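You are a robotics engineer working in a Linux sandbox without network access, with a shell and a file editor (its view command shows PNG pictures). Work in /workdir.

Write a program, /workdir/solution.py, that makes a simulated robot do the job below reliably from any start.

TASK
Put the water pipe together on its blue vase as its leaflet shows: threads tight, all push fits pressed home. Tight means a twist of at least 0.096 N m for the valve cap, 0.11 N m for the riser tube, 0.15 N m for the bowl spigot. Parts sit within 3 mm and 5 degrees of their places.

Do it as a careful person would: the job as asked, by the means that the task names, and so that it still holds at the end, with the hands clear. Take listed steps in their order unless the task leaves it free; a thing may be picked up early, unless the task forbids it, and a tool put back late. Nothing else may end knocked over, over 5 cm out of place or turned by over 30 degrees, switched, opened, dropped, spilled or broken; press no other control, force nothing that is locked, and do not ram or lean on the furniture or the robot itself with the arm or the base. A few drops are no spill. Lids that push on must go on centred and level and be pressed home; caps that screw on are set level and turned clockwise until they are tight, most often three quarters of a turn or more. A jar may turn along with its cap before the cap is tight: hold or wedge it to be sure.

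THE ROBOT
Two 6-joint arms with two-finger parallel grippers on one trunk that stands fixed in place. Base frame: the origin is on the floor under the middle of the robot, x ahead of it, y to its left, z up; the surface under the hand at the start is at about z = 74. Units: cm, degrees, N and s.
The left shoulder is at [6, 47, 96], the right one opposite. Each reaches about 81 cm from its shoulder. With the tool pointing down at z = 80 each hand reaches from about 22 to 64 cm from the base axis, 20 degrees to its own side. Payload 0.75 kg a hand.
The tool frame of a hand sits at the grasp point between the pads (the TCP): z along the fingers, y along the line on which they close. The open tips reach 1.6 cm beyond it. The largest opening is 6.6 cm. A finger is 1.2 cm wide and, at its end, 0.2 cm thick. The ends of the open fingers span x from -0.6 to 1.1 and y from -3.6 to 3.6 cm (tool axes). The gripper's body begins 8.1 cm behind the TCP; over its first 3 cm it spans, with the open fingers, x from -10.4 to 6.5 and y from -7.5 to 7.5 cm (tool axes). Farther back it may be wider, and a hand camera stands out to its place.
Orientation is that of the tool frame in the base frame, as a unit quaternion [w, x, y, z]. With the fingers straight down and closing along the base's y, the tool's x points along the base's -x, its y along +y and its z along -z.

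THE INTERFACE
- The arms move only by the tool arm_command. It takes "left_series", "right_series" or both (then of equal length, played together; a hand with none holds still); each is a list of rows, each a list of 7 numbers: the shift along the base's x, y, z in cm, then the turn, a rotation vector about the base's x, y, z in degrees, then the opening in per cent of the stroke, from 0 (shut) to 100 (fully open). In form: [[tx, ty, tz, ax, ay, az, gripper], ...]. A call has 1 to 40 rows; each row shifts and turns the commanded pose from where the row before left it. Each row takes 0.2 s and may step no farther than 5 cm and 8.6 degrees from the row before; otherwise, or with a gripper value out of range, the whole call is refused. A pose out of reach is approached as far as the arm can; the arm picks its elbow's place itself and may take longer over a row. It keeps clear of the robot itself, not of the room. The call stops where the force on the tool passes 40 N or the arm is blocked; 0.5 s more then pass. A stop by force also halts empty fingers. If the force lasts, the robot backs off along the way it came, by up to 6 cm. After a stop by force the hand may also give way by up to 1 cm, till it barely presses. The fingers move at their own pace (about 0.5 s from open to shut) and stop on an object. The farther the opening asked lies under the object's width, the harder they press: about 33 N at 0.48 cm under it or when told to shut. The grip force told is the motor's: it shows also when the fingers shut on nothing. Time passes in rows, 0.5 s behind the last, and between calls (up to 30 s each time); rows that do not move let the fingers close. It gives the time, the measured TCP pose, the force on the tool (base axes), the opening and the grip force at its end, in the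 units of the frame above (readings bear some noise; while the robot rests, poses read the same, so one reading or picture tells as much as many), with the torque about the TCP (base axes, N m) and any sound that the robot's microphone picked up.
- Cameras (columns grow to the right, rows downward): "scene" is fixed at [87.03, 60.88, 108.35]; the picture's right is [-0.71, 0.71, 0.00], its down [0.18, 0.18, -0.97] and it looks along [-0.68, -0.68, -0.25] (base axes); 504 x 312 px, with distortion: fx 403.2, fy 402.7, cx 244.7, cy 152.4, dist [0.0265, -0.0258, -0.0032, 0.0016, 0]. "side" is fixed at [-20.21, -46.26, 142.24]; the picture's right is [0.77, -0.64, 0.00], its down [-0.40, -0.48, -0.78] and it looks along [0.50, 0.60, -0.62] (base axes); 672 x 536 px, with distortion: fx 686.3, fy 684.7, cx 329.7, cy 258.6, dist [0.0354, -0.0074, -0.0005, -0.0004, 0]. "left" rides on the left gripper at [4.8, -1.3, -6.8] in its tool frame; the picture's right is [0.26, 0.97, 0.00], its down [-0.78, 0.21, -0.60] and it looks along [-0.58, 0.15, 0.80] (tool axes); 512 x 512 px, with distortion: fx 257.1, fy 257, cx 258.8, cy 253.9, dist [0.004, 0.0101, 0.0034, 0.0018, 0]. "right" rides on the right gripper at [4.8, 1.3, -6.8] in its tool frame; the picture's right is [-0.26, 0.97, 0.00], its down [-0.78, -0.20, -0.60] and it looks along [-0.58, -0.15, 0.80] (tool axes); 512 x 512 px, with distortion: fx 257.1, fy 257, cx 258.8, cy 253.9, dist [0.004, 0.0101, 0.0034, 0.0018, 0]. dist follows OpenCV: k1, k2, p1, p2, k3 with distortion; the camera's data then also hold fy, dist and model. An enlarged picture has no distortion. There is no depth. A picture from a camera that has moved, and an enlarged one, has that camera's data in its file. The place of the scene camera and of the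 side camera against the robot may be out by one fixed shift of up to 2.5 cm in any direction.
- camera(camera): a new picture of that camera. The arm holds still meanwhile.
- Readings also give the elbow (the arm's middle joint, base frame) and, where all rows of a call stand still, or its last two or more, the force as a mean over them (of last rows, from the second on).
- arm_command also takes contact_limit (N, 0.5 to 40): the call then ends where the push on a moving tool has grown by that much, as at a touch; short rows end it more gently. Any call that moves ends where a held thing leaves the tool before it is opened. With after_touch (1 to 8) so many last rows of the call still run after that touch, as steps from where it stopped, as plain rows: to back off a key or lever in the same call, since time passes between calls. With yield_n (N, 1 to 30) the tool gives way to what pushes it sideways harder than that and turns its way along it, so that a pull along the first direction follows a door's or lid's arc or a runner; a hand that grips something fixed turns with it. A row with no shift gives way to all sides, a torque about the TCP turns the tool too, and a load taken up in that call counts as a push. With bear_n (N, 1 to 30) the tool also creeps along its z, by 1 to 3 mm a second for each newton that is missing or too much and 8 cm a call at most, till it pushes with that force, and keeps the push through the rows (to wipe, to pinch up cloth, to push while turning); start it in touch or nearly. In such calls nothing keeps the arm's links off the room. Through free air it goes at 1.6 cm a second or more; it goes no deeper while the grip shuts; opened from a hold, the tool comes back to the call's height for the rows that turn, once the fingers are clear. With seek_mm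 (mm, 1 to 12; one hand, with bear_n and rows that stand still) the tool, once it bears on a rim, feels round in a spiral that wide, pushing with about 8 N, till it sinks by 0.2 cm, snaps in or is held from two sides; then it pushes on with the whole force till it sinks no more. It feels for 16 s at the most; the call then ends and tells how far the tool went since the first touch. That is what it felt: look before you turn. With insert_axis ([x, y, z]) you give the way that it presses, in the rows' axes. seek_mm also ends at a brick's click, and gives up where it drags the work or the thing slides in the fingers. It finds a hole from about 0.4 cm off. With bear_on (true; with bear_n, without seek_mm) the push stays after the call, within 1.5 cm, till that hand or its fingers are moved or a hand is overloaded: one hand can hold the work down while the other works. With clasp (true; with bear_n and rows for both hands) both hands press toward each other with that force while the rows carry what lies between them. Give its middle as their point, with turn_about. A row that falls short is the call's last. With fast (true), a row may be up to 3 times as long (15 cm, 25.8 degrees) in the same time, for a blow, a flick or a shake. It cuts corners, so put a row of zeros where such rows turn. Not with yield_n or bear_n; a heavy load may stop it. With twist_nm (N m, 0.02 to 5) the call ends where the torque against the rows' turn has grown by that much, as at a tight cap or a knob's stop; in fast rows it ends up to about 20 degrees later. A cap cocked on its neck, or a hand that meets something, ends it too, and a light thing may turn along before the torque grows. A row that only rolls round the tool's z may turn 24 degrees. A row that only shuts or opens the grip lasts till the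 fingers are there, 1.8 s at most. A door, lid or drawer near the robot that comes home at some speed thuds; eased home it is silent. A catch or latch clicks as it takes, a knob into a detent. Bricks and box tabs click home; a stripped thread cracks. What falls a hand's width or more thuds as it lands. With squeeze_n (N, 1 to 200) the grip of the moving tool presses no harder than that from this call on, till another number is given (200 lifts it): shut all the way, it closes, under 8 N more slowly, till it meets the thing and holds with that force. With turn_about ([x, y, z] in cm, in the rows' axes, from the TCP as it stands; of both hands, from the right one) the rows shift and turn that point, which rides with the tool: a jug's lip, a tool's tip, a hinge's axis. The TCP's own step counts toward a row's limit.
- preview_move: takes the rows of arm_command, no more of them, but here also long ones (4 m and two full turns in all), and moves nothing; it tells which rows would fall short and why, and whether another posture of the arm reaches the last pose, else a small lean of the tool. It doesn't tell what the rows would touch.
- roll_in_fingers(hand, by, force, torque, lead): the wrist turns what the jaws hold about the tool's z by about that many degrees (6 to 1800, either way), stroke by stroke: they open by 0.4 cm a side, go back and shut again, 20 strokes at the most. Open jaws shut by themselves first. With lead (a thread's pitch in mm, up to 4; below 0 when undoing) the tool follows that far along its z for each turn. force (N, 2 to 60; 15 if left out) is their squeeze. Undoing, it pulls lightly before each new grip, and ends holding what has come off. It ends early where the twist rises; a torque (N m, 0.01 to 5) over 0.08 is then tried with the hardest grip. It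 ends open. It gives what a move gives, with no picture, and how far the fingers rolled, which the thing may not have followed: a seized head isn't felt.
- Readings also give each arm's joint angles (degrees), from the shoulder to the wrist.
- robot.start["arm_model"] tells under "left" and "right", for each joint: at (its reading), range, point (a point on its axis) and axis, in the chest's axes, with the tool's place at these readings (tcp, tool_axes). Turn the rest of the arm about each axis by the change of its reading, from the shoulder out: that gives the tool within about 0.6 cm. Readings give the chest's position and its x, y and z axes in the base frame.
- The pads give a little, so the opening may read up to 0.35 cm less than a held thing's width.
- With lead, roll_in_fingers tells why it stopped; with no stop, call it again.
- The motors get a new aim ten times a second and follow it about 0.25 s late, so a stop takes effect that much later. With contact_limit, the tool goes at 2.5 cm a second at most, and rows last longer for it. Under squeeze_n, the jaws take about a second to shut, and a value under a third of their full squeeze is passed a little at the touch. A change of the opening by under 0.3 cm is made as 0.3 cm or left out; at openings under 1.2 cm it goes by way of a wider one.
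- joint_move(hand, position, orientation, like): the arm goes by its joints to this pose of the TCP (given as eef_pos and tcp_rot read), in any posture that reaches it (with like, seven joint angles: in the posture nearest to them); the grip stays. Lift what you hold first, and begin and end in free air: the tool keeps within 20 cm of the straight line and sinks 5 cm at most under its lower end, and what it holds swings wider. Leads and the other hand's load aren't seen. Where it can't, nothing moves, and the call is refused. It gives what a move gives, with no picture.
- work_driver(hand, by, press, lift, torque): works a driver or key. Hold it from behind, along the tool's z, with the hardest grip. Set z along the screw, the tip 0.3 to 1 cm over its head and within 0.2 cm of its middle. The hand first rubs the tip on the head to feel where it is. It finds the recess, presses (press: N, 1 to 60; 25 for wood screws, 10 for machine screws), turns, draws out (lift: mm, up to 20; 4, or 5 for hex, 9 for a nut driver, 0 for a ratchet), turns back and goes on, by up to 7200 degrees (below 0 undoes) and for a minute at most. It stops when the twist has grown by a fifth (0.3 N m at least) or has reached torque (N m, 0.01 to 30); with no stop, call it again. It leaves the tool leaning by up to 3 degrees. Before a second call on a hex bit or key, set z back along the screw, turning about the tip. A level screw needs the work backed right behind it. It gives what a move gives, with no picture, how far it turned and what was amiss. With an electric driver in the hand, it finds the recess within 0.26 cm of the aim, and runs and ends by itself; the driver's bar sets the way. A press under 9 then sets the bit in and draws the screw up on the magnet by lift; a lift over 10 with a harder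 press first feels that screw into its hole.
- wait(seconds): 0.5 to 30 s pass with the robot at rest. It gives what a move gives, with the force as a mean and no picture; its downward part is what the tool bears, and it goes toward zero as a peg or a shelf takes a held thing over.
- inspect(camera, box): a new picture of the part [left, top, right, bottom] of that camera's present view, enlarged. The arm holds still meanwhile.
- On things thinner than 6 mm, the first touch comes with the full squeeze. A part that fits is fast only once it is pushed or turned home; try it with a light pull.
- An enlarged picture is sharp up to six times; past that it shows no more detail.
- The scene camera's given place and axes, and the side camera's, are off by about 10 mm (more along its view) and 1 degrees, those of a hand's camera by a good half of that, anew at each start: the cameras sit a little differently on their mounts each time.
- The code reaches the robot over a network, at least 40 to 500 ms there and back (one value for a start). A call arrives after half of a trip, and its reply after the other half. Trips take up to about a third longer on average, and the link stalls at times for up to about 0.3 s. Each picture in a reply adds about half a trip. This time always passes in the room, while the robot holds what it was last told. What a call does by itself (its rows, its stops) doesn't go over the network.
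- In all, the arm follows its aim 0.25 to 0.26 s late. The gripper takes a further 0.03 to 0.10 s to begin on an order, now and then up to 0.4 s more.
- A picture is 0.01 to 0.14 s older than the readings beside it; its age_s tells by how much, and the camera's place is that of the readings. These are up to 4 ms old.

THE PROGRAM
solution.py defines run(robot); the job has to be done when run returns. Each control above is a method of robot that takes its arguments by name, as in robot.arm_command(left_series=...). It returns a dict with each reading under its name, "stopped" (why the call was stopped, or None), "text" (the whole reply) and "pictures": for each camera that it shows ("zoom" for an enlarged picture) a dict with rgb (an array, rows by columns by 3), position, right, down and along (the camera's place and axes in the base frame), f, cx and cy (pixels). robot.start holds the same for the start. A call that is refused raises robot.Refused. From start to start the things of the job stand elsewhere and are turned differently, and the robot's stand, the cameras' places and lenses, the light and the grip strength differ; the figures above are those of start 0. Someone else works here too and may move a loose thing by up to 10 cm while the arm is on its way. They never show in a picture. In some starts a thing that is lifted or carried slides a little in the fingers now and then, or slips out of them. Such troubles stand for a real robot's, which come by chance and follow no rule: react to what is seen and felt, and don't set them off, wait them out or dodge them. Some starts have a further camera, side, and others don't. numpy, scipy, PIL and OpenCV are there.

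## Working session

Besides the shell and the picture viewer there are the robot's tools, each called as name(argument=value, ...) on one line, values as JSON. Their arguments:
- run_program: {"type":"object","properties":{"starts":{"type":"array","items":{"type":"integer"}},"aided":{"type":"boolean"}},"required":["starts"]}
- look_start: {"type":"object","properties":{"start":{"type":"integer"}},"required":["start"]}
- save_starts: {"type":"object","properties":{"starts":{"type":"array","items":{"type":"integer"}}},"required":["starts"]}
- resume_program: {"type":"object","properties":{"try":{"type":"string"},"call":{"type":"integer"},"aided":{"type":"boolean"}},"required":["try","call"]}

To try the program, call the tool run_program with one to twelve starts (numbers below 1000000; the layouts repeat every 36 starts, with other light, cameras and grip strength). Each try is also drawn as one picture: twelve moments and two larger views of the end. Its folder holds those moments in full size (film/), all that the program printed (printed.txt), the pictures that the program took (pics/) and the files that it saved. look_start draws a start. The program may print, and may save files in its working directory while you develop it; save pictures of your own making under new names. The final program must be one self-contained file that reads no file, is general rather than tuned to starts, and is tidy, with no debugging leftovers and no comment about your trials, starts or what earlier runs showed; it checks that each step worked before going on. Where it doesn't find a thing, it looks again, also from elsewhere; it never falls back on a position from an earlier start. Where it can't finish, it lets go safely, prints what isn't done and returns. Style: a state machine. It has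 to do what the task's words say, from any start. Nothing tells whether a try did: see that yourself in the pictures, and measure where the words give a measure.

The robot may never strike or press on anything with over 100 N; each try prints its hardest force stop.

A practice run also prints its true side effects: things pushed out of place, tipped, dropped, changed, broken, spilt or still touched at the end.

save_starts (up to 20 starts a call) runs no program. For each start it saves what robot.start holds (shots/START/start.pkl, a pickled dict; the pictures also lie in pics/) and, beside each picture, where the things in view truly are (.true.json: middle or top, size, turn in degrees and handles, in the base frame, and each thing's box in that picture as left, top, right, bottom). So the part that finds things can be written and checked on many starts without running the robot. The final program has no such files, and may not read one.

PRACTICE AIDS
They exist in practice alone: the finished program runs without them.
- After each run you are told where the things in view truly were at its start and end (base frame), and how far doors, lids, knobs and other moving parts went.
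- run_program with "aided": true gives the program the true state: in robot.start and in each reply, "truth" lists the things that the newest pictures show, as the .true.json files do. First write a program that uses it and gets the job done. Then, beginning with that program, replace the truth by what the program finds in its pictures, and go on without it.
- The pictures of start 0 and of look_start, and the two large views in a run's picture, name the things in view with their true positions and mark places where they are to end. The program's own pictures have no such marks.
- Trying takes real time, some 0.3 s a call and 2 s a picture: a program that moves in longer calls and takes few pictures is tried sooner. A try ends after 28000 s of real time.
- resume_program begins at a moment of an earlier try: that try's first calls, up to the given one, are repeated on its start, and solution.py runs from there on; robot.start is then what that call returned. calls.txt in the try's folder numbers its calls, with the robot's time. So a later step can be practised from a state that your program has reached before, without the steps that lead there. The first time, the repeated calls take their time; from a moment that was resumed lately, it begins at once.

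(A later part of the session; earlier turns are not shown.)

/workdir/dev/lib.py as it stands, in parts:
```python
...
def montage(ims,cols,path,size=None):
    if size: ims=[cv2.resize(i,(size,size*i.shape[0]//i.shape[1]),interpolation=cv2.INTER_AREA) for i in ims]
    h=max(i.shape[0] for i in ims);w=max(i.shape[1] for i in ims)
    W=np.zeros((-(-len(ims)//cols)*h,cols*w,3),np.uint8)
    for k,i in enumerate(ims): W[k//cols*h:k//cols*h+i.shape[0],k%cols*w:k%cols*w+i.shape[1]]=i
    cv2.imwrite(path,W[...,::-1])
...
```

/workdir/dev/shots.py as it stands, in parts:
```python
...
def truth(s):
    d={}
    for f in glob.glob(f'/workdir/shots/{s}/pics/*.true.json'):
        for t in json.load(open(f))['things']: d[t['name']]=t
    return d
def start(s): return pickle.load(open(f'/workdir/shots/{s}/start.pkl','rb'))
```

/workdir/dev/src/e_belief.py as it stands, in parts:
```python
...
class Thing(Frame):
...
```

```bash
cd /workdir/dev; cat src/e_belief.py src/f_arm.py src/g_sight.py
```

```text
# ---------------------------------------------------------------- where things are believed to be

def variances(shift, turn):
    return np.diag(np.r_[np.broadcast_to(shift, 3), np.broadcast_to(turn, 3)] ** 2.0)


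def twice(R):
    return np.kron(np.eye(2), R)


class Belief:
    """The joint uncertainty of the arms' errors and of every thing's pose: an extended Kalman filter."""

    def __init__(self):
        self.doubt, self.members = np.zeros((0, 0)), []

    def enrol(self, member, doubt):
        index = slice(len(self.doubt), len(self.doubt) + len(doubt))
        self.doubt = np.pad(self.doubt, (0, len(doubt)))
        self.members.append(member)
        self.loosen(index, doubt)
        return index

    def loosen(self, index, doubt, keep=1.0):
        self.doubt[index] *= keep
        self.doubt[:, index] *= keep
        self.doubt[index, index] += doubt

    def surprise(self, slopes, miss, noise):
        return float(miss @ np.linalg.solve(slopes @ self.doubt @ slopes.T + noise, miss))

    def learn(self, slopes, miss, noise):
        link = slopes @ self.doubt
        gain = np.linalg.solve(link @ slopes.T + noise, link).T
        self.doubt -= gain @ link
        self.doubt = (self.doubt + self.doubt.T) / 2
        change = gain @ miss
        for member in self.members:
            member.correct(change[member.index])


class Frame:
    """An uncertain pose that rides on a parent frame, or on the room."""

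    def __init__(self, belief, parent, local, doubt, pivot=np.zeros(3)):
        self.belief, self.parent, self.local, self.pivot = belief, parent, local, pivot
        self.index = belief.enrol(self, doubt)

    @property
    def pose(self):
        return self.parent.pose @ self.local if self.parent else self.local

    def correct(self, change):
        self.local = nudged(self.local, change, self.pivot)

    def slopes(self, point):
        """How a point on this frame shifts, and how the frame turns, with each unknown."""
        slopes = self.parent.slopes(point) if self.parent else np.zeros((6, len(self.belief.doubt)))
        axes = self.parent.pose.R if self.parent else np.eye(3)
        own = twice(axes)
        own[:3, 3:] = np.radians(cross(axes.T, point - self.pose @ self.pivot)).T
        slopes[:, self.index] += own
        return slopes

    def put(self, pose, doubt, parent=None):
        self.parent, self.local = parent, parent.pose.inv @ pose if parent else pose
        self.loosen(doubt, keep=0.0)

    def loosen(self, doubt, keep=1.0):
        self.belief.loosen(self.index, doubt, keep)


class Thing(Frame):
    def __init__(self, belief, name):
        self.name, self.shape = name, SHAPES[name]
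        self.known, self.sightings = False, []
        super().__init__(belief, None, Pose(), variances(5, 20), self.shape.middle)

    @property
    def middle(self):
        return self.pose @ self.pivot

    def rides_on(self, frame):
        return self is frame or self.parent is frame or isinstance(self.parent, Thing) and self.parent.rides_on(frame)


class Tool:
    """The frame of an arm's fingers as it truly lies, from the motors' angles and the errors learnt so far.

    The errors are the base's place and, for each joint, a zero offset, a sag per N m and a play that
    changes with posture.
    """

    OFFSET = np.array([1.2, 1.2, 1.2, 2.5, 2.5, 2.5])
    SAG = np.array([0.0, 0.12, 0.25, 0.6, 0.6, 0.0])
    PLAY = np.array([0.05, 0.05, 0.06, 0.12, 0.12, 0.15])

    def __init__(self, belief, model, motors, mount):
        self.belief, self.model, self.mount = belief, model, mount
        self.base = Frame(belief, None, Pose(), variances([1.0, 1.0, 0.4], [0.5, 0.5, 0.05]), model.shoulder)
        self.errors = np.zeros((3, 6))
        self.index = belief.enrol(self, np.diag(np.r_[self.OFFSET, self.SAG, self.PLAY] ** 2))
        self.camera = Frame(belief, self, mount, variances(0.45, 0.4))
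        self.motors = motors
        self.follow(motors)

    def follow(self, motors):
        keep = math.exp(-norm((motors - self.motors) * [1, 1, 1, 0.5, 0.5, 0.2]) / 25)
        self.motors, self.load = motors, self.model.weights(motors)
        self.shake(keep)

    def shake(self, keep):
        self.errors[2] *= keep
        self.belief.loosen(slice(self.index.stop - 6, self.index.stop), np.diag(self.PLAY ** 2 * (1 - keep ** 2)), keep)
        self.correct(np.zeros(18))

    def correct(self, change):
        self.errors += change.reshape(3, 6)
        self.q = self.motors + self.errors[0] + self.errors[1] * self.load + self.errors[2]
        self.pose = self.base.local @ self.model.forward(self.q)

    def motors_for(self, q):
        return q - self.errors[0] - self.errors[1] * self.model.weights(q - self.errors[0]) - self.errors[2]

    def jacobian(self, q, point):
        return twice(self.base.local.R) @ self.model.jacobian(q, self.base.local.inv @ point)

    def slopes(self, point):
        slopes, joints = self.base.slopes(point), self.jacobian(self.q, point)
        slopes[:, self.index] = np.hstack([joints, joints * self.load, joints])
        return slopes

    def solve(self, R, p, near=None):
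        return self.model.inverse(self.base.local.R.T @ R, self.base.local.inv @ p, near)

    def at(self, q):
        return self.base.local @ self.model.forward(q)


# ---------------------------------------------------------------- moving an arm

class Trouble(Exception):
    """A step did not work out; the message tells what was seen or felt."""


class Arm:
    """Drives one arm to true postures, allowing for its sag and for the friction in its joints."""

    STROKE = 6.6

    def __init__(self, robot, belief, hand):
        self.robot, self.hand = robot, hand
        self.model = Kinematics(robot.start, hand)
        motors = self.read(robot.start)
        self.lens = View.of(robot.start["pictures"][hand])
        self.tool = Tool(belief, self.model, motors, self.model.forward(motors).inv @ self.lens.pose)
        self.aim, self.opening, self.held = motors, self.width, None

    def read(self, reply):
        self.reply = reply
        self.width, self.force = reply[self.hand + "_width"], np.array(reply[self.hand + "_force"])
        self.torque = np.array(reply[self.hand + "_wrist_torque"])
        axes = Rotation.from_quat(np.roll(reply[self.hand + "_tcp_rot"], -1)).as_matrix()
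        motors = np.array(reply[self.hand + "_joint angles"])[Kinematics.MOVING]
        return self.model.refined(motors, 0.03, Pose(axes, reply[self.hand + "_eef_pos"]), (0.02, 0.06))

    def picture(self, box=None):
        if box is None:
            view = View.of(self.robot.camera(camera=self.hand)["pictures"][self.hand])
        else:
            view = View.of(self.robot.inspect(camera=self.hand, box=box)["pictures"]["zoom"])
        self.tool.follow(self.model.refined(self.tool.motors, 0.2, view.pose @ self.tool.mount.inv, (0.01, 0.03)))
        return view

    def box_round(self, point, radius):
        """The square of the camera's picture that shows a ball in the room."""
        uv = self.lens.project(self.tool.camera.pose.inv @ point + radius * np.vstack([np.eye(3), -np.eye(3)]))
        half = int(np.clip(0.55 * np.ptp(uv, axis=0).max(), 43, self.lens.size.min() // 2))
        u, v = np.clip(uv.mean(0), half, self.lens.size - half).astype(int).tolist()
        return [u - half, v - half, u + half, v + half]


# ---------------------------------------------------------------- learning from pictures

WORK_SPACE = np.array([[17.0, -54.0], [82.0, 54.0]])
LONG = ("hub", "riser", "hose spigot")
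SYMMETRY = {"hub": 180, "rack": 360, "block": 90}


class Shot:
    """A picture from a hand's camera, to be used before that arm moves on."""

    def __init__(self, world, arm, box=None):
        self.world, self.arm, self.camera = world, arm, arm.tool.camera
        self.view = arm.picture(box)

    def blockers(self, *unless):
        inward = self.camera.pose.inv
        return [(shape, inward @ pose) for shape, pose in self.world.solids() if shape not in unless]

    def slopes(self, frame, shape):
        point = frame.pose @ shape.middle
        return twice(self.camera.pose.R.T) @ (frame.slopes(point) - self.camera.slopes(point))

    def match(self, frame, shape):
        slopes = self.slopes(frame, shape)
        doubt = 2 * slopes @ self.world.belief.doubt @ slopes.T + variances([0.06, 0.06, 0.15], 1.0)
        return find(self.view, shape, self.camera.pose.inv @ frame.pose, self.blockers(shape), doubt)

    def tint(self, fit, name):
        """The share of a fitted thing that has the right colour."""
        points = fit.pose @ fit.shape.facing(fit.pose.inv.p)
        points = points[self.view.holds(self.view.project(points)) & ~hidden(points, fit.blockers)]
        if len(points) < 3:
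            return 0.0
        return painted(sample(self.view.colour, self.view.project(points)[None]), PAINT[name]).mean()

    def below(self, uv, height):
        """The point at this height that a pixel shows."""
        camera = self.camera.pose
        ray = self.view.ray(uv) @ camera.R.T
        return camera.p + ray * (height - camera.p[2]) / np.minimum(ray[..., 2:], -0.05)

    def unexplained(self):
        """The pixels that look at the work space and show neither the fingers nor a thing already found."""
        w, h = self.view.size
        spots = self.below(np.stack(np.meshgrid(np.arange(2, w, 4), np.arange(2, h, 4)), -1), TABLE + 2)
        mask = ((spots[..., :2] > WORK_SPACE[0]) & (spots[..., :2] < WORK_SPACE[1])).all(-1)
        mask = cv2.resize(mask.astype(np.uint8), (w, h))
        for shape, pose in self.blockers():
            for solid in shape.solids:
                points = pose @ solid.rough
                points = points[points[:, 2] > 0.8]
                if len(points) > 2:
                    corners = cv2.convexHull(self.view.project(points).astype(np.int32))
                    cv2.fillConvexPoly(mask, corners, 0)
                    cv2.polylines(mask, [corners], True, 0, 9)
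        return mask > 0

    def patches(self, paint, radius, mask):
        """The pixels at the middles of patches of about this colour and size."""
        colour = self.view.colour
        here = painted(colour, paint) & mask
        if paint == "steel":
            shine = np.log(colour[..., 2] + 0.3)
            streaked = cv2.dilate(abs(shine - cv2.GaussianBlur(shine, (0, 0), 3)), np.ones((5, 5), np.uint8)) > 0.07
            here = streaked & (cv2.erode(here.astype(np.uint8), np.ones((7, 7), np.uint8)) > 0)
        if paint == "white":
            here &= colour[..., 2] > 1.2
        here = pooled(here.astype(np.float32), 4)
        size = 0.2 * radius * self.view.f / (self.camera.pose.p[2] - TABLE)
        strength = cv2.GaussianBlur(here, (0, 0), 0.6 * size) - cv2.GaussianBlur(here, (0, 0), 1.8 * size)
        found = []
        while strength.max() > 0.07 and len(found) < 5:
            v, u = np.unravel_index(strength.argmax(), strength.shape)
            found.append(np.array([4 * u + 2, 4 * v + 2]))
            cv2.circle(strength, (int(u), int(v)), int(1.3 * size) + 2, 0, -1)
        return found

    def guesses(self, name, uv, reach, fallen):
        """How well each way of resting near this pixel suits the picture, as (score, name, pose in the room)."""
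        shape, camera, found = SHAPES[name], self.camera.pose, []
        blockers = self.blockers(shape)
        for rest in rests(name)[:None if fallen else 2 if name in LONG else 1]:
            spot = self.below(uv, (rest @ shape.middle)[2]) * [1, 1, 0]
            upright = abs(rest.axis[2]) > 0.99
            for yaw in range(0, SYMMETRY.get(name, 1) if upright else 360, 15 if shape.radius > 3.5 else 30):
                pose = camera.inv @ Pose(rot(EZ * yaw), spot) @ rest
                if yaw == 0:
                    near = [blocker for blocker in blockers if in_line(shape, pose, *blocker)]
                score, pose = search(self.view, shape, pose, reach, near)[0]
                found.append((score, name, camera @ pose))
        return sorted(found, key=first, reverse=True)

    def absorb(self, frame, fit, limit=35.0):
        """Corrects the belief by a fit, unless the two are too much at odds."""
        middle = fit.pose @ fit.shape.middle
        flaw = variances(0.015, min(1.0, 2.0 / fit.shape.radius))
        flaw[:3, :3] += np.outer(middle, middle) * (0.012 / min(fit.shape.radius, 4.0)) ** 2
        for coarseness in (30.0, 1.0):
            slopes = fit.root @ self.slopes(frame, fit.shape)
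            miss = -fit.misfit(self.camera.pose.inv @ frame.pose)
            noise = coarseness * (np.eye(6) + fit.root @ flaw @ fit.root.T)
            if coarseness > 1:
                fit.surprise = self.world.belief.surprise(slopes, miss, noise / 15)
                if fit.surprise > limit:
                    return False
            self.world.belief.learn(slopes, miss, noise)
        return True


class World:
    def __init__(self, robot):
        self.belief = Belief()
        self.arms = [Arm(robot, self.belief, hand) for hand in HANDS]
        self.things = {name: Thing(self.belief, name) for name in SHAPES}

    def known(self):
        return [thing for thing in self.things.values() if thing.known]

    def solids(self):
        hands = [(shape, arm.tool.pose) for arm in self.arms for shape in fingers(round(arm.width, 2))]
        return hands + [(thing.shape, thing.pose) for thing in self.known()]

    def pin(self, thing, pose, shift, turn, limit=20.0):
        """Learns that a thing has a pose, along those of the room's axes for which the deviation is small."""
        slopes, noise = thing.slopes(thing.middle), variances(shift, turn)
        miss = difference(pose, thing.pose, thing.pivot)
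        if self.belief.surprise(slopes, miss, noise) < limit:
            self.belief.learn(slopes, miss, noise)

    def settle(self, thing):
        """Learns that a thing rests on the table, if it seems to."""
        pose = thing.pose
        rest = min(rests(thing.name), key=lambda rest: abs(angle(rest.axis, EZ) - angle(pose.axis, EZ)))
        axis = rot(EZ * (heading(pose.axis) - heading(rest.axis))) @ rest.axis
        pose = pose.turned(swing(pose.axis, axis), thing.middle)
        upright = abs(axis[2]) > 0.99
        self.pin(thing, pose.shifted(EZ * (rest @ thing.pivot - thing.middle)), [9, 9, 0.02 if upright else 0.06],
                 [0.1, 0.1, 90] if upright else 90, limit=14.0)

    def check(self, shot, thing):
        """Looks for a thing where it should be: the fit if it is there, None if it is out of sight, else False."""
        fit = shot.match(thing, thing.shape)
        if fit.share < 0.3:
            return None
        if fit.score < 0.36 or shot.tint(fit, thing.name) < 0.25 or not shot.absorb(thing, fit):
            return False if fit.share > 0.6 else None
        thing.sightings.append(unit(shot.camera.pose.p - thing.middle))
        return fit

    def scan(self, arm, box, fallen=False):
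        """Checks the known things in a part of a camera's view, and looks there for the missing ones."""
        shot = Shot(self, arm, box)
        for thing in sorted(self.known(), key=lambda thing: -thing.shape.radius):
            if shot.view.holds(shot.view.project(shot.camera.pose.inv @ thing.middle)):
                self.check(shot, thing)
        mask = shot.unexplained()
        for paint, (*_, names) in PAINTS.items():
            for name in names:
                if self.things[name].known:
                    continue
                radius = min(SHAPES[name].radius, 5.0)
                leads = [shot.guesses(name, uv, 1.0 + 0.6 * radius, fallen)[0] for uv in shot.patches(paint, radius, mask)]
                for score, _, pose in sorted(leads, key=first, reverse=True)[:2]:
                    DEBUG('lead', name, score, pose @ SHAPES[name].middle)
                    if score > 0.33 and not self.things[name].known and self.identify(arm, name, pose, fallen):
                        mask = shot.unexplained()
        return shot

    def identify(self, arm, name, pose, fallen):
        """Takes a close picture of what may be a missing thing, and weighs it against the others of its colour."""
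        spot = pose @ SHAPES[name].middle
        shot = Shot(self, arm, arm.box_round(spot, SHAPES[name].radius + 1.2))
        camera = shot.camera.pose
        uv, fits = shot.view.project(camera.inv @ spot), []
        doubt = twice(camera.R.T) @ variances([0.5, 0.5, 0.9], 5.0) @ twice(camera.R)
        for rival in PAINTS[PAINT[name]][3]:
            shape = SHAPES[rival]
            if self.things[rival].known and norm(self.things[rival].middle - spot) > shape.radius:
                continue
            guesses = shot.guesses(rival, uv, 1.0 + abs(shape.radius - SHAPES[name].radius), fallen or shape.radius < 3)
            for score, _, guess in guesses[:2]:
                for spin in (0, 180) if rival == "hub" else (0,):
                    if score > max(0.28, guesses[0][0] - 0.08):
                        fit = find(shot.view, shape, camera.inv @ guess @ Pose(rot(EZ * spin)), shot.blockers(shape), doubt)
                        if fit.share > 0.55 and shot.tint(fit, rival) > 0.3:
                            fits.append(((fit.score - 0.25) * fit.outline.length ** 0.4, rival, fit))
        DEBUG('fits', name, spot, [(round(m, 2), n, round(f.score, 2), round(f.share, 2)) for m, n, f in sorted(fits, key=first, reverse=True)[:4]])
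        if not fits:
            return False
        _, name, fit = max(fits, key=first)
        thing = self.things[name]
        if thing.known or fit.score < 0.44:
            return False
        thing.put(camera @ fit.pose, variances(4.0, 12.0))
        thing.known, thing.sightings = True, [unit(camera.p - spot)]
        shot.absorb(thing, fit)
        if name in ("vase", "dish", "head") + FIXTURES:
            self.settle(thing)
        DEBUG('FOUND', name, fit.score, thing.middle, shot, fit)
        return True
```

```bash
cd /workdir/dev; cat lib.py fake.py t_scan.py t_ekf.py exp/common.py exp/survey.py exp/vase.py shots.py
```

```text
import glob,pickle,json,sys,os,time
os.environ.setdefault('OPENBLAS_NUM_THREADS','1')
for _f in sorted(glob.glob('/workdir/dev/src/*.py')): exec(compile(open(_f).read(),_f,'exec'))
def DEBUG(*a): HOOK[0](*a)
HOOK=[lambda *a:0]
np.set_printoptions(precision=2,suppress=True,linewidth=200)
def load_pic(path):
    p=json.load(open(path[:-4]+'.json')); p={k:(np.array(v) if isinstance(v,list) else v) for k,v in p.items()}
    p['rgb']=cv2.imread(path)[...,::-1].copy(); return p
def montage(ims,cols,path,size=None):
    if size: ims=[cv2.resize(i,(size,size*i.shape[0]//i.shape[1]),interpolation=cv2.INTER_AREA) for i in ims]
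    h=max(i.shape[0] for i in ims);w=max(i.shape[1] for i in ims)
    W=np.zeros((-(-len(ims)//cols)*h,cols*w,3),np.uint8)
    for k,i in enumerate(ims): W[k//cols*h:k//cols*h+i.shape[0],k%cols*w:k%cols*w+i.shape[1]]=i
    cv2.imwrite(path,W[...,::-1])
def draw(view,shape,pose,im=None,blockers=(),col=(0,255,0),k=1):
    if im is None: im=cv2.resize(view.rgb,None,fx=k,fy=k,interpolation=cv2.INTER_CUBIC)
    o=Outline(view,shape,pose,blockers,4/k)
    for (u,v),t in zip((o.uv+.5)*k-.5,o.outer): cv2.circle(im,(int(u*16),int(v*16)),10,col if t else (255,0,255),-1,cv2.LINE_AA,4)
    return im
def crop(view,shape,pose,size=400,blockers=()):
    uv=view.project(pose@shape.surface(.25)[0]); lo,hi=uv.min(0),uv.max(0); s=(hi-lo).max()*1.15; c=(lo+hi)/2; k=size/s
    M=np.array([[k,0,size/2-k*c[0]],[0,k,size/2-k*c[1]]])
    v=View(cv2.warpAffine(view.rgb,M,(size,size),flags=cv2.INTER_CUBIC),view.f*k,*(M@np.r_[view.centre,1]),view.pose)
    return np.ascontiguousarray(draw(v,shape,pose,blockers=blockers)[::-1,::-1])
def label(im,t): cv2.putText(im,t,(3,14),0,.45,(255,255,0),1); return im
NAME={'water pipe vase':'vase','large white seal':'white seal','water pipe hub':'hub','valve ball':'ball','small black seal':'black seal','valve cap':'valve cap','hose spigot':'hose spigot','riser tube':'riser','brass collar':'collar','green stem bead':'bead','coal dish':'dish','bowl spigot':'bowl spigot','orange bowl seal':'orange seal','clay pipe head':'head','coal lid':'lid'}
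def plot(rows,path,w=1500,h=170):
    W=np.full((h*len(rows),w,3),255,np.uint8)
    for k,(name,series) in enumerate(rows):
        lo,hi=min(np.min(s) for s in series),max(np.max(s) for s in series)
        for s,c in zip(series,[(0,0,0),(255,0,0),(0,150,0),(0,0,255)]):
            pts=np.c_[np.arange(len(s))*(w-1)/(len(s)-1),k*h+h-5-(np.array(s)-lo)/(hi-lo+1e-9)*(h-10)].astype(np.int32); cv2.polylines(W,[pts],False,c,1,cv2.LINE_AA)
            for p in pts: cv2.circle(W,tuple(map(int,p)),2,c,-1)
        cv2.putText(W,f'{name} {lo:.2f}..{hi:.2f}',(3,k*h+14),0,.5,(0,0,255),1); W[k*h]=180
    cv2.imwrite(path,W[...,::-1])
def read_pose(r,h):
    q=r[h+'_tcp_rot']; return Pose(Rotation.from_quat([q[1],q[2],q[3],q[0]]).as_matrix(),r[h+'_eef_pos'])
from lib import *
import shots
STARTS=[0,2,3,7,8,10,12,20,27,28,29,34]
class Fake:
    def __init__(s,n):
        s.start=shots.start(n); D=pickle.load(open(f'../runs/014_start{n}/survey.pkl','rb')); F=sorted(glob.glob(f'../runs/014_start{n}/pics/*zoom.png'))
        s.D=[(*d,f) for d,f in zip(D,F)]; s.T={NAME[k]:v for k,v in shots.truth(n).items() if k in NAME}; s.count=0
    def goto(s,arm,i,k=None):
        s.here=[d for d in s.D if d[0]==arm.hand and d[1]==i]; s.pano=None
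        if k is not None: s.here=s.here[k:k+1]
        arm.tool.follow(arm.read(s.here[-1][3]))
    def park(s,arm): arm.tool.follow(np.array([10,-25,105,0,100,0.]))
    def inspect(s,camera,box):
        s.count+=1
        for d in s.here:
            if d[2]==list(box): return {'pictures':{'zoom':load_pic(d[4])}}
        if s.pano is None:
            t=[load_pic(d[4]) for d in s.here[-8:]]; s.pano=dict(t[0],rgb=np.vstack([np.hstack([x['rgb'] for x in t[i:i+4]]) for i in (0,4)]))
        p=dict(s.pano); k=128/(box[2]-box[0]); M=np.array([[k,0,-k*4*box[0]],[0,k,-k*4*box[1]]])
        p['rgb']=cv2.warpAffine(p['rgb'],M,(512,512),flags=cv2.INTER_LANCZOS4,borderMode=cv2.BORDER_REFLECT); p['f']*=k; p['cx'],p['cy']=M@[p['cx'],p['cy'],1]
        return {'pictures':{'zoom':p}}
from fake import *
ims=[];LEADS=[]
for n in map(int,sys.argv[1:]):
    R=Fake(n); W=World(R); t0=time.time()
    def hook(kind,name,*a):
        near=lambda p: name not in R.T or norm((p-R.T[name]['centre'])[:2])<4
        if kind=='lead': LEADS.append((name,a[0],near(a[1])))
        if kind=='fits' and len(sys.argv)<3: print('   ',name,near(a[0]),*a)
        if kind=='FOUND':
            f=a[3]; bad=not near(a[1]) or name in R.T and name!='ball' and abs(angle(W.things[name].pose.axis,EZ)-R.T[name]['tilt'])>12
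            if bad or f.score<.5: ims.append(label(crop(f.view,f.shape,f.pose,250,f.blockers),f'{n} {name} {f.score:.2f} {"BAD"*int(bad)}'))
    HOOK[0]=hook
    for a in W.arms: R.park(a); a.lens.size=np.array([512,256])
    for a in W.arms[::-1]:
        for k in (0,1):
            R.goto(a,0,k); sh=Shot(W,a,[120,120,400,400]); sh.absorb(a.tool,sh.match(a.tool,fingers(round(a.width,2))[0]))
        for i in (3,1,2,4,5,0):
            R.goto(a,i)
            for box in ([0,0,256,256],[128,0,384,256],[256,0,512,256]): W.scan(a,box)
        R.park(a)
    K=[k for k in R.T if W.things[k].known]; A=np.array([W.things[k].middle for k in K]); B=np.array([R.T[k]['centre'] for k in K])
    m=norm(A-B,axis=1)<4; a,b=A-A[m].mean(0)*[1,1,0],B-B[m].mean(0)*[1,1,0]; yaw=math.degrees(math.atan2(cross(a,b)[m,2].sum(),(a*b)[m,:2].sum())); e=a@rot(EZ*yaw).T-b
    print(n,'t',round(time.time()-t0),'pics',R.count,'gauge',(A-B)[m].mean(0),round(yaw,1),'err',np.median(abs(e),0),'missing',[k for k in W.things if not W.things[k].known],'off',[(k,x.round(1).tolist(),len(W.things[k].sightings)) for k,x in zip(K,e) if norm(x)>.6],flush=True)
if ims: montage(ims,7,'../pics/m2.png')
for k in SHAPES: print(k,*[(sum(1 for l in LEADS if l[0]==k and l[2]==t),np.percentile([l[1] for l in LEADS if l[0]==k and l[2]==t]or[0],[10,50,90])) for t in (True,False)])
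from fake import *
OUT=[];COL={}
for n in map(int,sys.argv[1:]):
    R=Fake(n); W=World(R); t0=time.time()
    for a in W.arms: R.park(a)
    for k,t in R.T.items():
        if t['tilt']<2: th=W.things[k]; Q=rot(EZ*t['yaw']); th.put(Pose(Q,np.array(t['centre'])-th.pivot),variances([1,1,.03],[.2,.2,3])); th.known=True
    b=np.array(R.T['ball']['centre'])*[1,1,0]+[0,0,74]
    for k,d in (('rack',0),('block',[-13.3,-14.5,0])): W.things[k].put(Pose(p=b+d),variances([1,1,.03],[.2,.2,2])); W.things[k].known=True
    S={}
    for a in W.arms[::-1]:
        for k in (0,1):
            R.goto(a,0,k); sh=Shot(W,a,[120,120,400,400]); f=sh.match(a.tool,fingers(round(a.width,2))[0]); ok=sh.absorb(a.tool,f); S.setdefault('fing',[]).append((round(f.score,2),round(f.surprise)))
        for i in (1,2,3,4,5,0):
            R.goto(a,i); full=View.of(R.start['pictures'][a.hand])
            for th in sorted(W.known(),key=lambda t:(t.name in('rack','block'),-t.shape.radius)):
                uv=full.project(a.tool.camera.pose.inv@th.pose@th.shape.surface(.5)[0]); lo,hi=uv.min(0),uv.max(0)
                if lo.min()<0 or hi[0]>512 or hi[1]>256: continue
                s=int(np.clip((hi-lo).max()/2+15,64,128)); u,v=np.clip((lo+hi)/2,s,[512-s,256-s]).astype(int)
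                sh=Shot(W,a,[u-s,v-s,u+s,v+s]); f=sh.match(th,th.shape)
                if f.share<.6: continue
                if f.score>.45: COL.setdefault(th.name,[]).append(np.percentile(sample(sh.view.colour,sh.view.project(f.pose@th.shape.facing(f.pose.inv.p))[None])[0],[25,50,75],axis=0))
                if 0: OUT.append((n,a.hand,i,th.name,sh.view.rgb,sh.view.f,sh.view.centre,vars(f.pose),vars(sh.camera.pose.inv@th.pose),f.share,f.score)); continue
                f.surprise=-1
                if f.score>.35: sh.absorb(th,f)
                S.setdefault(th.name,[]).append((round(f.score,2),round(f.surprise)))
        R.park(a)
    K=[k for k in S if k in R.T]; A=np.array([W.things[k].middle for k in K]); B=np.array([R.T[k]['centre'] for k in K])
    a,b=A-A.mean(0),B-B.mean(0); yaw=math.degrees(math.atan2(cross(a,b)[:,2].sum(),(a*b)[:,:2].sum())); e=a@rot(EZ*yaw).T-b
    print(n,'t',round(time.time()-t0),'gauge',(A-B).mean(0),round(yaw,1),'err',e.std(0),abs(e).max(0))
    if len(sys.argv)<3: print(S)
for k,c in COL.items():
    c=np.array(c); print(k,len(c),*[np.array([np.percentile(c[:,0,j],10),*np.percentile(c[:,1,j],[3,50,97]),np.percentile(c[:,2,j],90)]) for j in range(3)])

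import pickle, time
LOG=open('log.txt','w')
def log(*a): print(*a,file=LOG,flush=True)
np.set_printoptions(precision=2,suppress=True,linewidth=200)
def read_pose(r,h):
    q=r[h+'_tcp_rot']; return Pose(Rotation.from_quat([q[1],q[2],q[3],q[0]]).as_matrix(),r[h+'_eef_pos'])
class Simple:
    def __init__(s,robot,h):
        s.robot,s.h=robot,h; s.k=Kinematics(robot.start,h); s.take(robot.start); s.qc=s.q.copy(); s.cmd=s.k.forward(s.qc); s.g=100
    def take(s,r):
        s.r=r; s.q=np.array(r[s.h+'_joint angles'])[s.k.MOVING]; s.pose=read_pose(r,s.h); return r
    def rows(s,poses,**kw):
        rows=[]
        for P in poses:
            rows.append(list(P.p-s.cmd.p)+list(rotvec(P.R@s.cmd.R.T))+[s.g]); s.cmd=P
        for i in range(0,len(rows),40):
            r=s.take(s.robot.arm_command(**{s.h+'_series':rows[i:i+40]},**kw))
            if r['stopped'] or any('reach' in k for k in r): log('!!',r['stopped'],[(k,r[k]) for k in r if 'reach' in k])
        return r
    def goq(s,q,n=None,still=0):
        if n is None:
            Q=s.qc+(q-s.qc)*np.linspace(0,1,21)[:,None]; P=[s.k.forward(x) for x in Q]
            n=int(max(max(norm(a.p-b.p)/3.5,norm(rotvec(a.R@b.R.T))/8) for a,b in zip(P,P[1:]))*20)+1
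        r=s.rows([s.k.forward(s.qc+(q-s.qc)*min(1,(i+1)/n)) for i in range(n+still)]); s.qc=np.array(q); return r
    def jm(s,q):
        P=s.k.forward(q);x,y,z,w=Rotation.from_matrix(P.R).as_quat()
        r=s.take(s.robot.joint_move(hand=s.h,position=list(P.p),orientation=[w,x,y,z],like=list(np.insert(q,2,0))));s.qc=np.array(q);s.cmd=P;return r
LOOKOUTS=[(26,-30,101,20,0),(42,-28,99,25,12),(40,-22,97,85,20),(44,-10,99,10,18),(38,-7,99,-55,0),(25,-8,100,0,-5)]
def run(robot):
    A={h:Simple(robot,h) for h in HANDS}
    park=np.array([10,-25,105,0,100,0.]); D=[]
    for h in HANDS: A[h].jm(park)
    def shot(h,box):
        p=robot.inspect(camera=h,box=box)['pictures']['zoom']; D.append((h,i,box,{k:v for k,v in a.r.items() if k not in('pictures','truth','text')}))
    for h,s in (('right',1),('left',-1)):
        a=A[h]
        for i,(x,y,z,az,tilt) in enumerate(LOOKOUTS):
            a.goq(a.k.inverse(tool_axes(az*s,tilt),np.array([x,y*s,z]))[0],still=2)
            if i==0:
                for g in (45,100): a.g=g; a.goq(a.qc,n=4); shot(h,[120,120,400,400])
            for box in [[0,0,280,280],[232,0,512,280]]+[[u,v,u+128,v+128] for v in (0,128) for u in (0,128,256,384)]: shot(h,box)
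        a.goq(park)
    pickle.dump(D,open('survey.pkl','wb'))
def run(robot):
    A={h:Simple(robot,h) for h in HANDS}
    park=np.array([10,-25,105,0,100,0.])
    A['left'].jm(park)
    def where():
        r=robot.camera(camera='scene'); t=[t for t in r['truth'] if 'vase' in t['name']]; log(t); return np.array(t[0]['centre'])
    c=where()
    a=A['right']; az=heading(c-a.k.shoulder); R=tool_axes(az,10)
    def go(p,**k): return a.goq(a.k.inverse(R,np.array(p,float))[0],**k)
    def show():
        where(); log(robot.wait(seconds=1)['text'])
    a.g=50; side=R[:,1]*2.4
    for i in range(3):
        go(c+side+[0,0,14],still=3)
        go(c+side+[0,0,9],still=3); robot.camera(camera='right')
        c2=where()
        if norm(c2-c)<.5: break
        c=c2
    go(c+side+[0,0,5.2],n=10,still=3); robot.camera(camera='right'); show()
    a.g=0; a.goq(a.qc,n=5); show()
    go(c+side+[0,0,16],n=10,still=3); show()
    d=np.array([-8,-3,0.])
    go(c+side+d+[0,0,16],n=10,still=3); show()
    go(c+side+d+[0,0,5.6],n=15,still=3); show()
    a.g=40; a.goq(a.qc,n=5)
    go(c+side+d+[0,0,16],n=10,still=3); show()
import json,glob,pickle
def truth(s):
    d={}
    for f in glob.glob(f'/workdir/shots/{s}/pics/*.true.json'):
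        for t in json.load(open(f))['things']: d[t['name']]=t
    return d
def start(s): return pickle.load(open(f'/workdir/shots/{s}/start.pkl','rb'))
```

View /workdir/start0/pics/000_side.png

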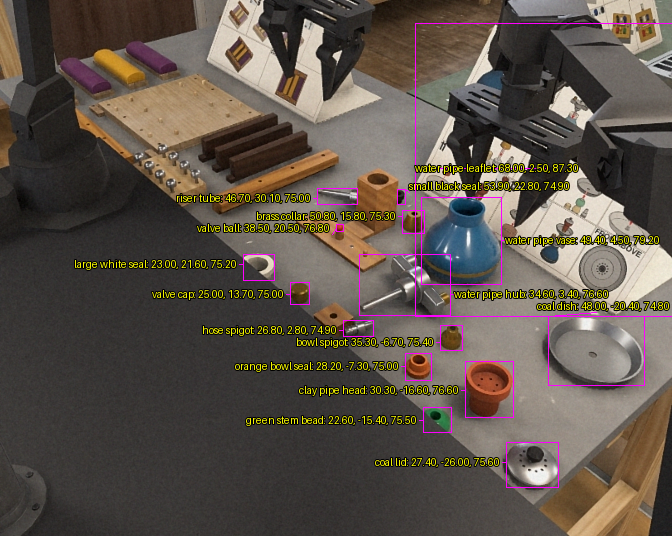

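View /workdir/pics/m2.png

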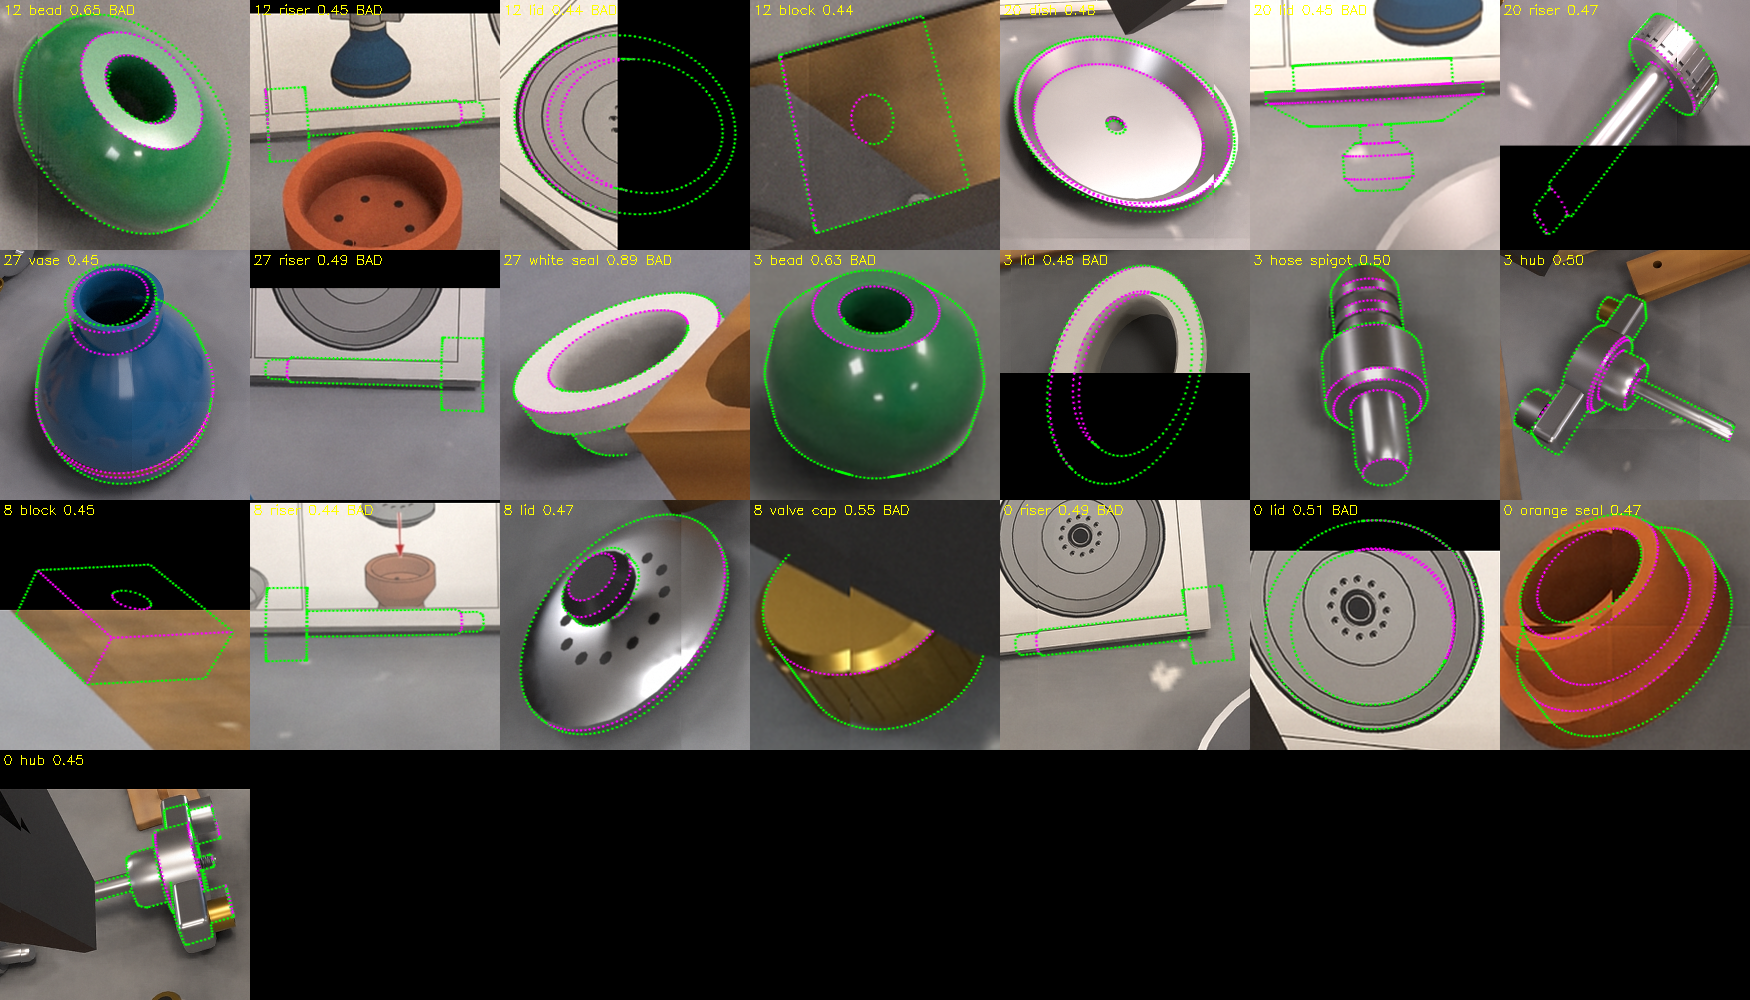

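```bash
cd /workdir; ls; ls runs; df -h . | tail -1; nproc; free -m
```

```text
dev
pics
runs
shots
solution.py
start0
003_start1
004_start0
005_start0
007_start0
007_start4
008_start15
009_start24
009_start32
010_start4
011_start21
012_start34
012_start6
013_start4
013_start6
014_start0
014_start10
014_start12
014_start2
014_start20
014_start27
014_start28
014_start29
014_start3
014_start34
014_start7
014_start8
/dev/vda        252G  2.6G   79G   4% /
2
               total        used        free      shared  buff/cache   available
Mem:            3984         337        3724          13          93        3647
Swap:              0           0           0
```

```bash
cd /workdir/dev
python3 - <<'E'
from lib import *
import shots
for s in range(0,36,3):
    T=shots.truth(s); L=[t for k,t in T.items() if 'leaflet' in k]
    b=np.array(T['valve ball']['centre'])
    print(s,b,[( (np.array(t['centre'])-b*[1,1,0]).round(1),t['size'],t['yaw'],t.get('tilt')) for t in L])
ims=[]
for s in (0,3,12,20):
    S=shots.start(s)
    for h in ('left','right'): ims.append(np.ascontiguousarray(S['pictures'][h]['rgb'][::-1,::-1]))
montage(ims,4,'../pics/m.png',400)
E
```

```text
0 [38.5 20.5 76.8] [(array([ 29.5, -18. ,  87.3]), [42.0, 19.3, 26.5], -93.0, 0)]
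3 [48.5  0.5 76.8] []
6 [38.5  5.5 76.8] []
9 [48.5  5.5 76.8] []
12 [43.5 15.5 76.8] []
15 [43.5 15.5 76.8] []
18 [43.5 15.5 76.8] []
21 [43.5  5.5 76.8] []
24 [43.5  5.5 76.8] []
27 [48.5 10.5 76.8] []
30 [43.5 20.5 76.8] []
33 [43.5 15.5 76.8] []
```

View /workdir/pics/m.png

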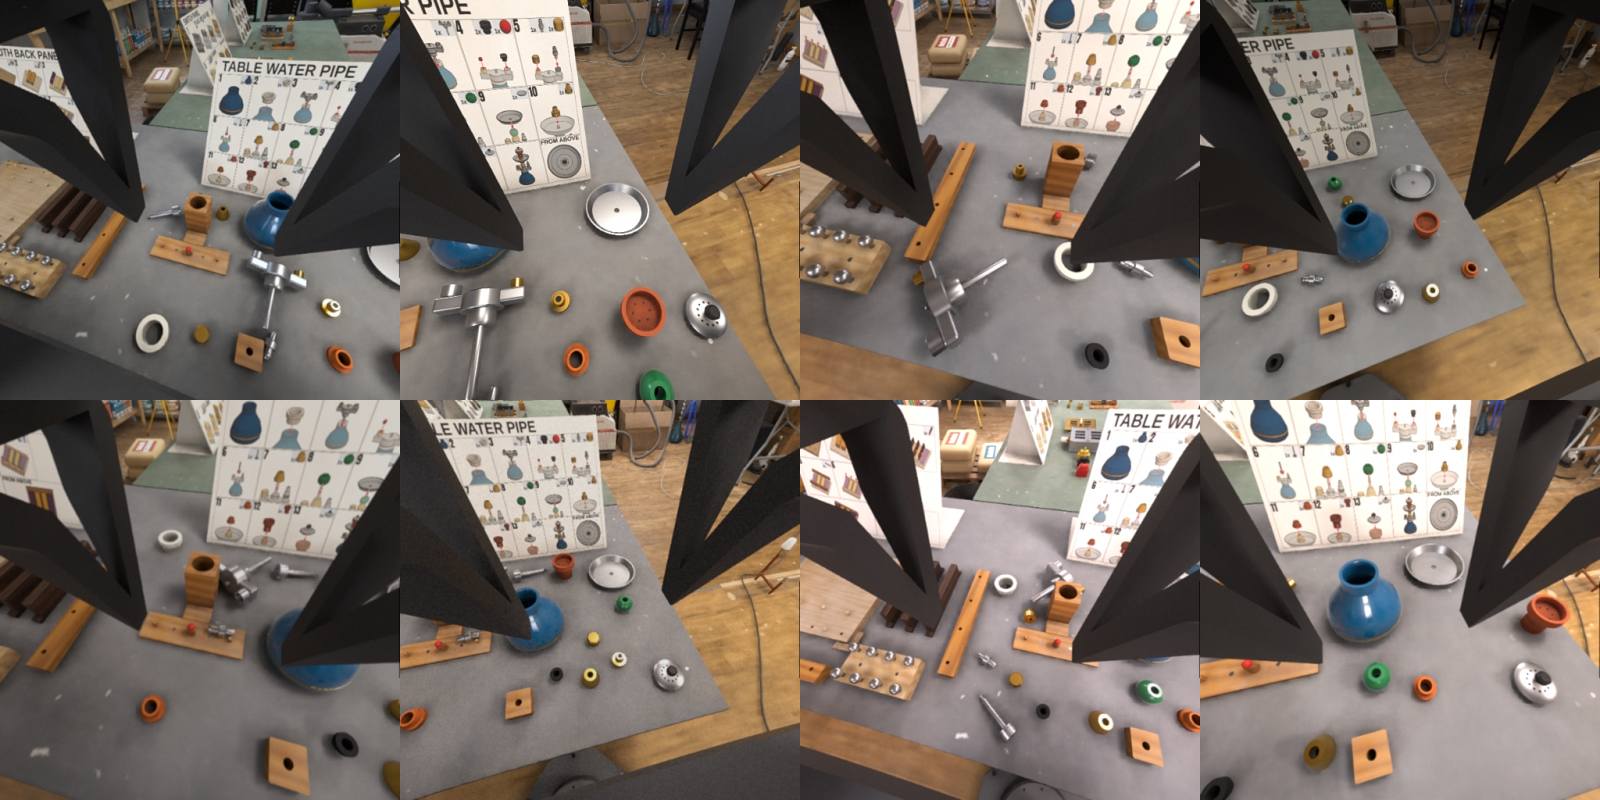

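```bash
cd /workdir/dev
python3 - <<'E'
from lib import *
import shots
S=shots.start(0); print(S['arm_model']['left']['range'], S['arm_model']['right']['range']); print([k for k in S]); 
E
grep -h -i "reach\|!!" ../runs/01*/log.txt | head; sed -n 1,30p ../runs/012_start6/log.txt | cut -c1-400; head -5 ../runs/012_start6/calls.txt | cut -c1-300
```

```text
[[-175.0, 175.0], [-104.0, 70.0], [0.0, 0.0], [2.0, 178.0], [-175.0, 175.0], [-105.0, 126.0], [-175.0, 175.0]] [[-175.0, 175.0], [-104.0, 70.0], [0.0, 0.0], [2.0, 178.0], [-175.0, 175.0], [-105.0, 126.0], [-175.0, 175.0]]
['stopped', 'text', 'time', 'left_eef_pos', 'left_tcp_rot', 'left_force', 'left_wrist_torque', 'left_width', 'left_grip_force', 'left_joint angles', 'left_elbow', 'right_eef_pos', 'right_tcp_rot', 'right_force', 'right_wrist_torque', 'right_width', 'right_grip_force', 'right_joint angles', 'right_elbow', 'chest position', 'chest axes', 'pictures', 'arm_model']
[{'name': 'water pipe vase', 'centre': [40.8, -13.7, 79.2], 'size': [12.2, 12.2, 10.5], 'yaw': -88.0, 'tilt': 0, 'foot_top_z': [74.0, 84.5]}]
[{'name': 'water pipe vase', 'centre': [40.8, -13.7, 79.2], 'size': [12.2, 12.2, 10.5], 'yaw': -88.0, 'tilt': 0, 'foot_top_z': [74.0, 84.5]}]
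[{'name': 'water pipe vase', 'centre': [40.8, -13.7, 79.2], 'size': [12.2, 12.2, 10.5], 'yaw': -88.0, 'tilt': 0, 'foot_top_z': [74.0, 84.5]}]
time: 13.2
left_eef_pos: [28.0, 43.07, 110.54]
left_tcp_rot: [-0.01, 0.086, 0.996, 0.002]
left_force: [1.9, -0.8, 1.5]
left_mean force: [2.08, -1.03, 1.02]
left_wrist_torque: [0.03, -0.05, 0.07]
left_width: 6.61
left_grip_force: 0.1
left_joint angles: [10.2, -24.2, 0.0, 105.2, -0.1, 100.2, 0.3]
left_elbow: [-0.81, 48.19, 125.8]
right_eef_pos: [39.2, -12.23, 84.69]
right_tcp_rot: [0.08, -0.368, 0.926, 0.039]
right_force: [0.1, 0.4, 2.1]
right_mean force: [0.28, -0.17, 2.0]
right_wrist_torque: [-0.06, 0.08, -0.02]
right_width: 3.29
right_grip_force: 0.0
right_joint angles: [46.2, 27.0, 0.0, 94.4, 0.4, 48.4, 2.6]
right_elbow: [19.09, -33.31, 120.01]
chest position: [-0.01, -0.01, 96.0]
chest axes: [[1.0, 0.0, 0.0], [0.0, 1.0, 0.0], [0.0, 0.0, 1.0]]
[{'name': 'water pipe vase', 'centre': [40.6, -14.5, 79.3], 'size': [12.2, 12.2, 10.5], 'yaw': -100.0, 'tilt': 0, 'foot_top_z': [74.0, 84.5]}]
time: 17.6
left_eef_pos: [27.98, 43.08, 110.53]
left_tcp_rot: [-0.01, 0.086, 0.996, 0.002]
left_force: [2.5, -0.9, 2.0]
left_mean force: [2.02, -0.98, 1.05]
1 1.9 s joint_move
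2 2.1 s camera
3 4.8 s arm_command
4 6.6 s arm_command
5 6.8 s camera
```

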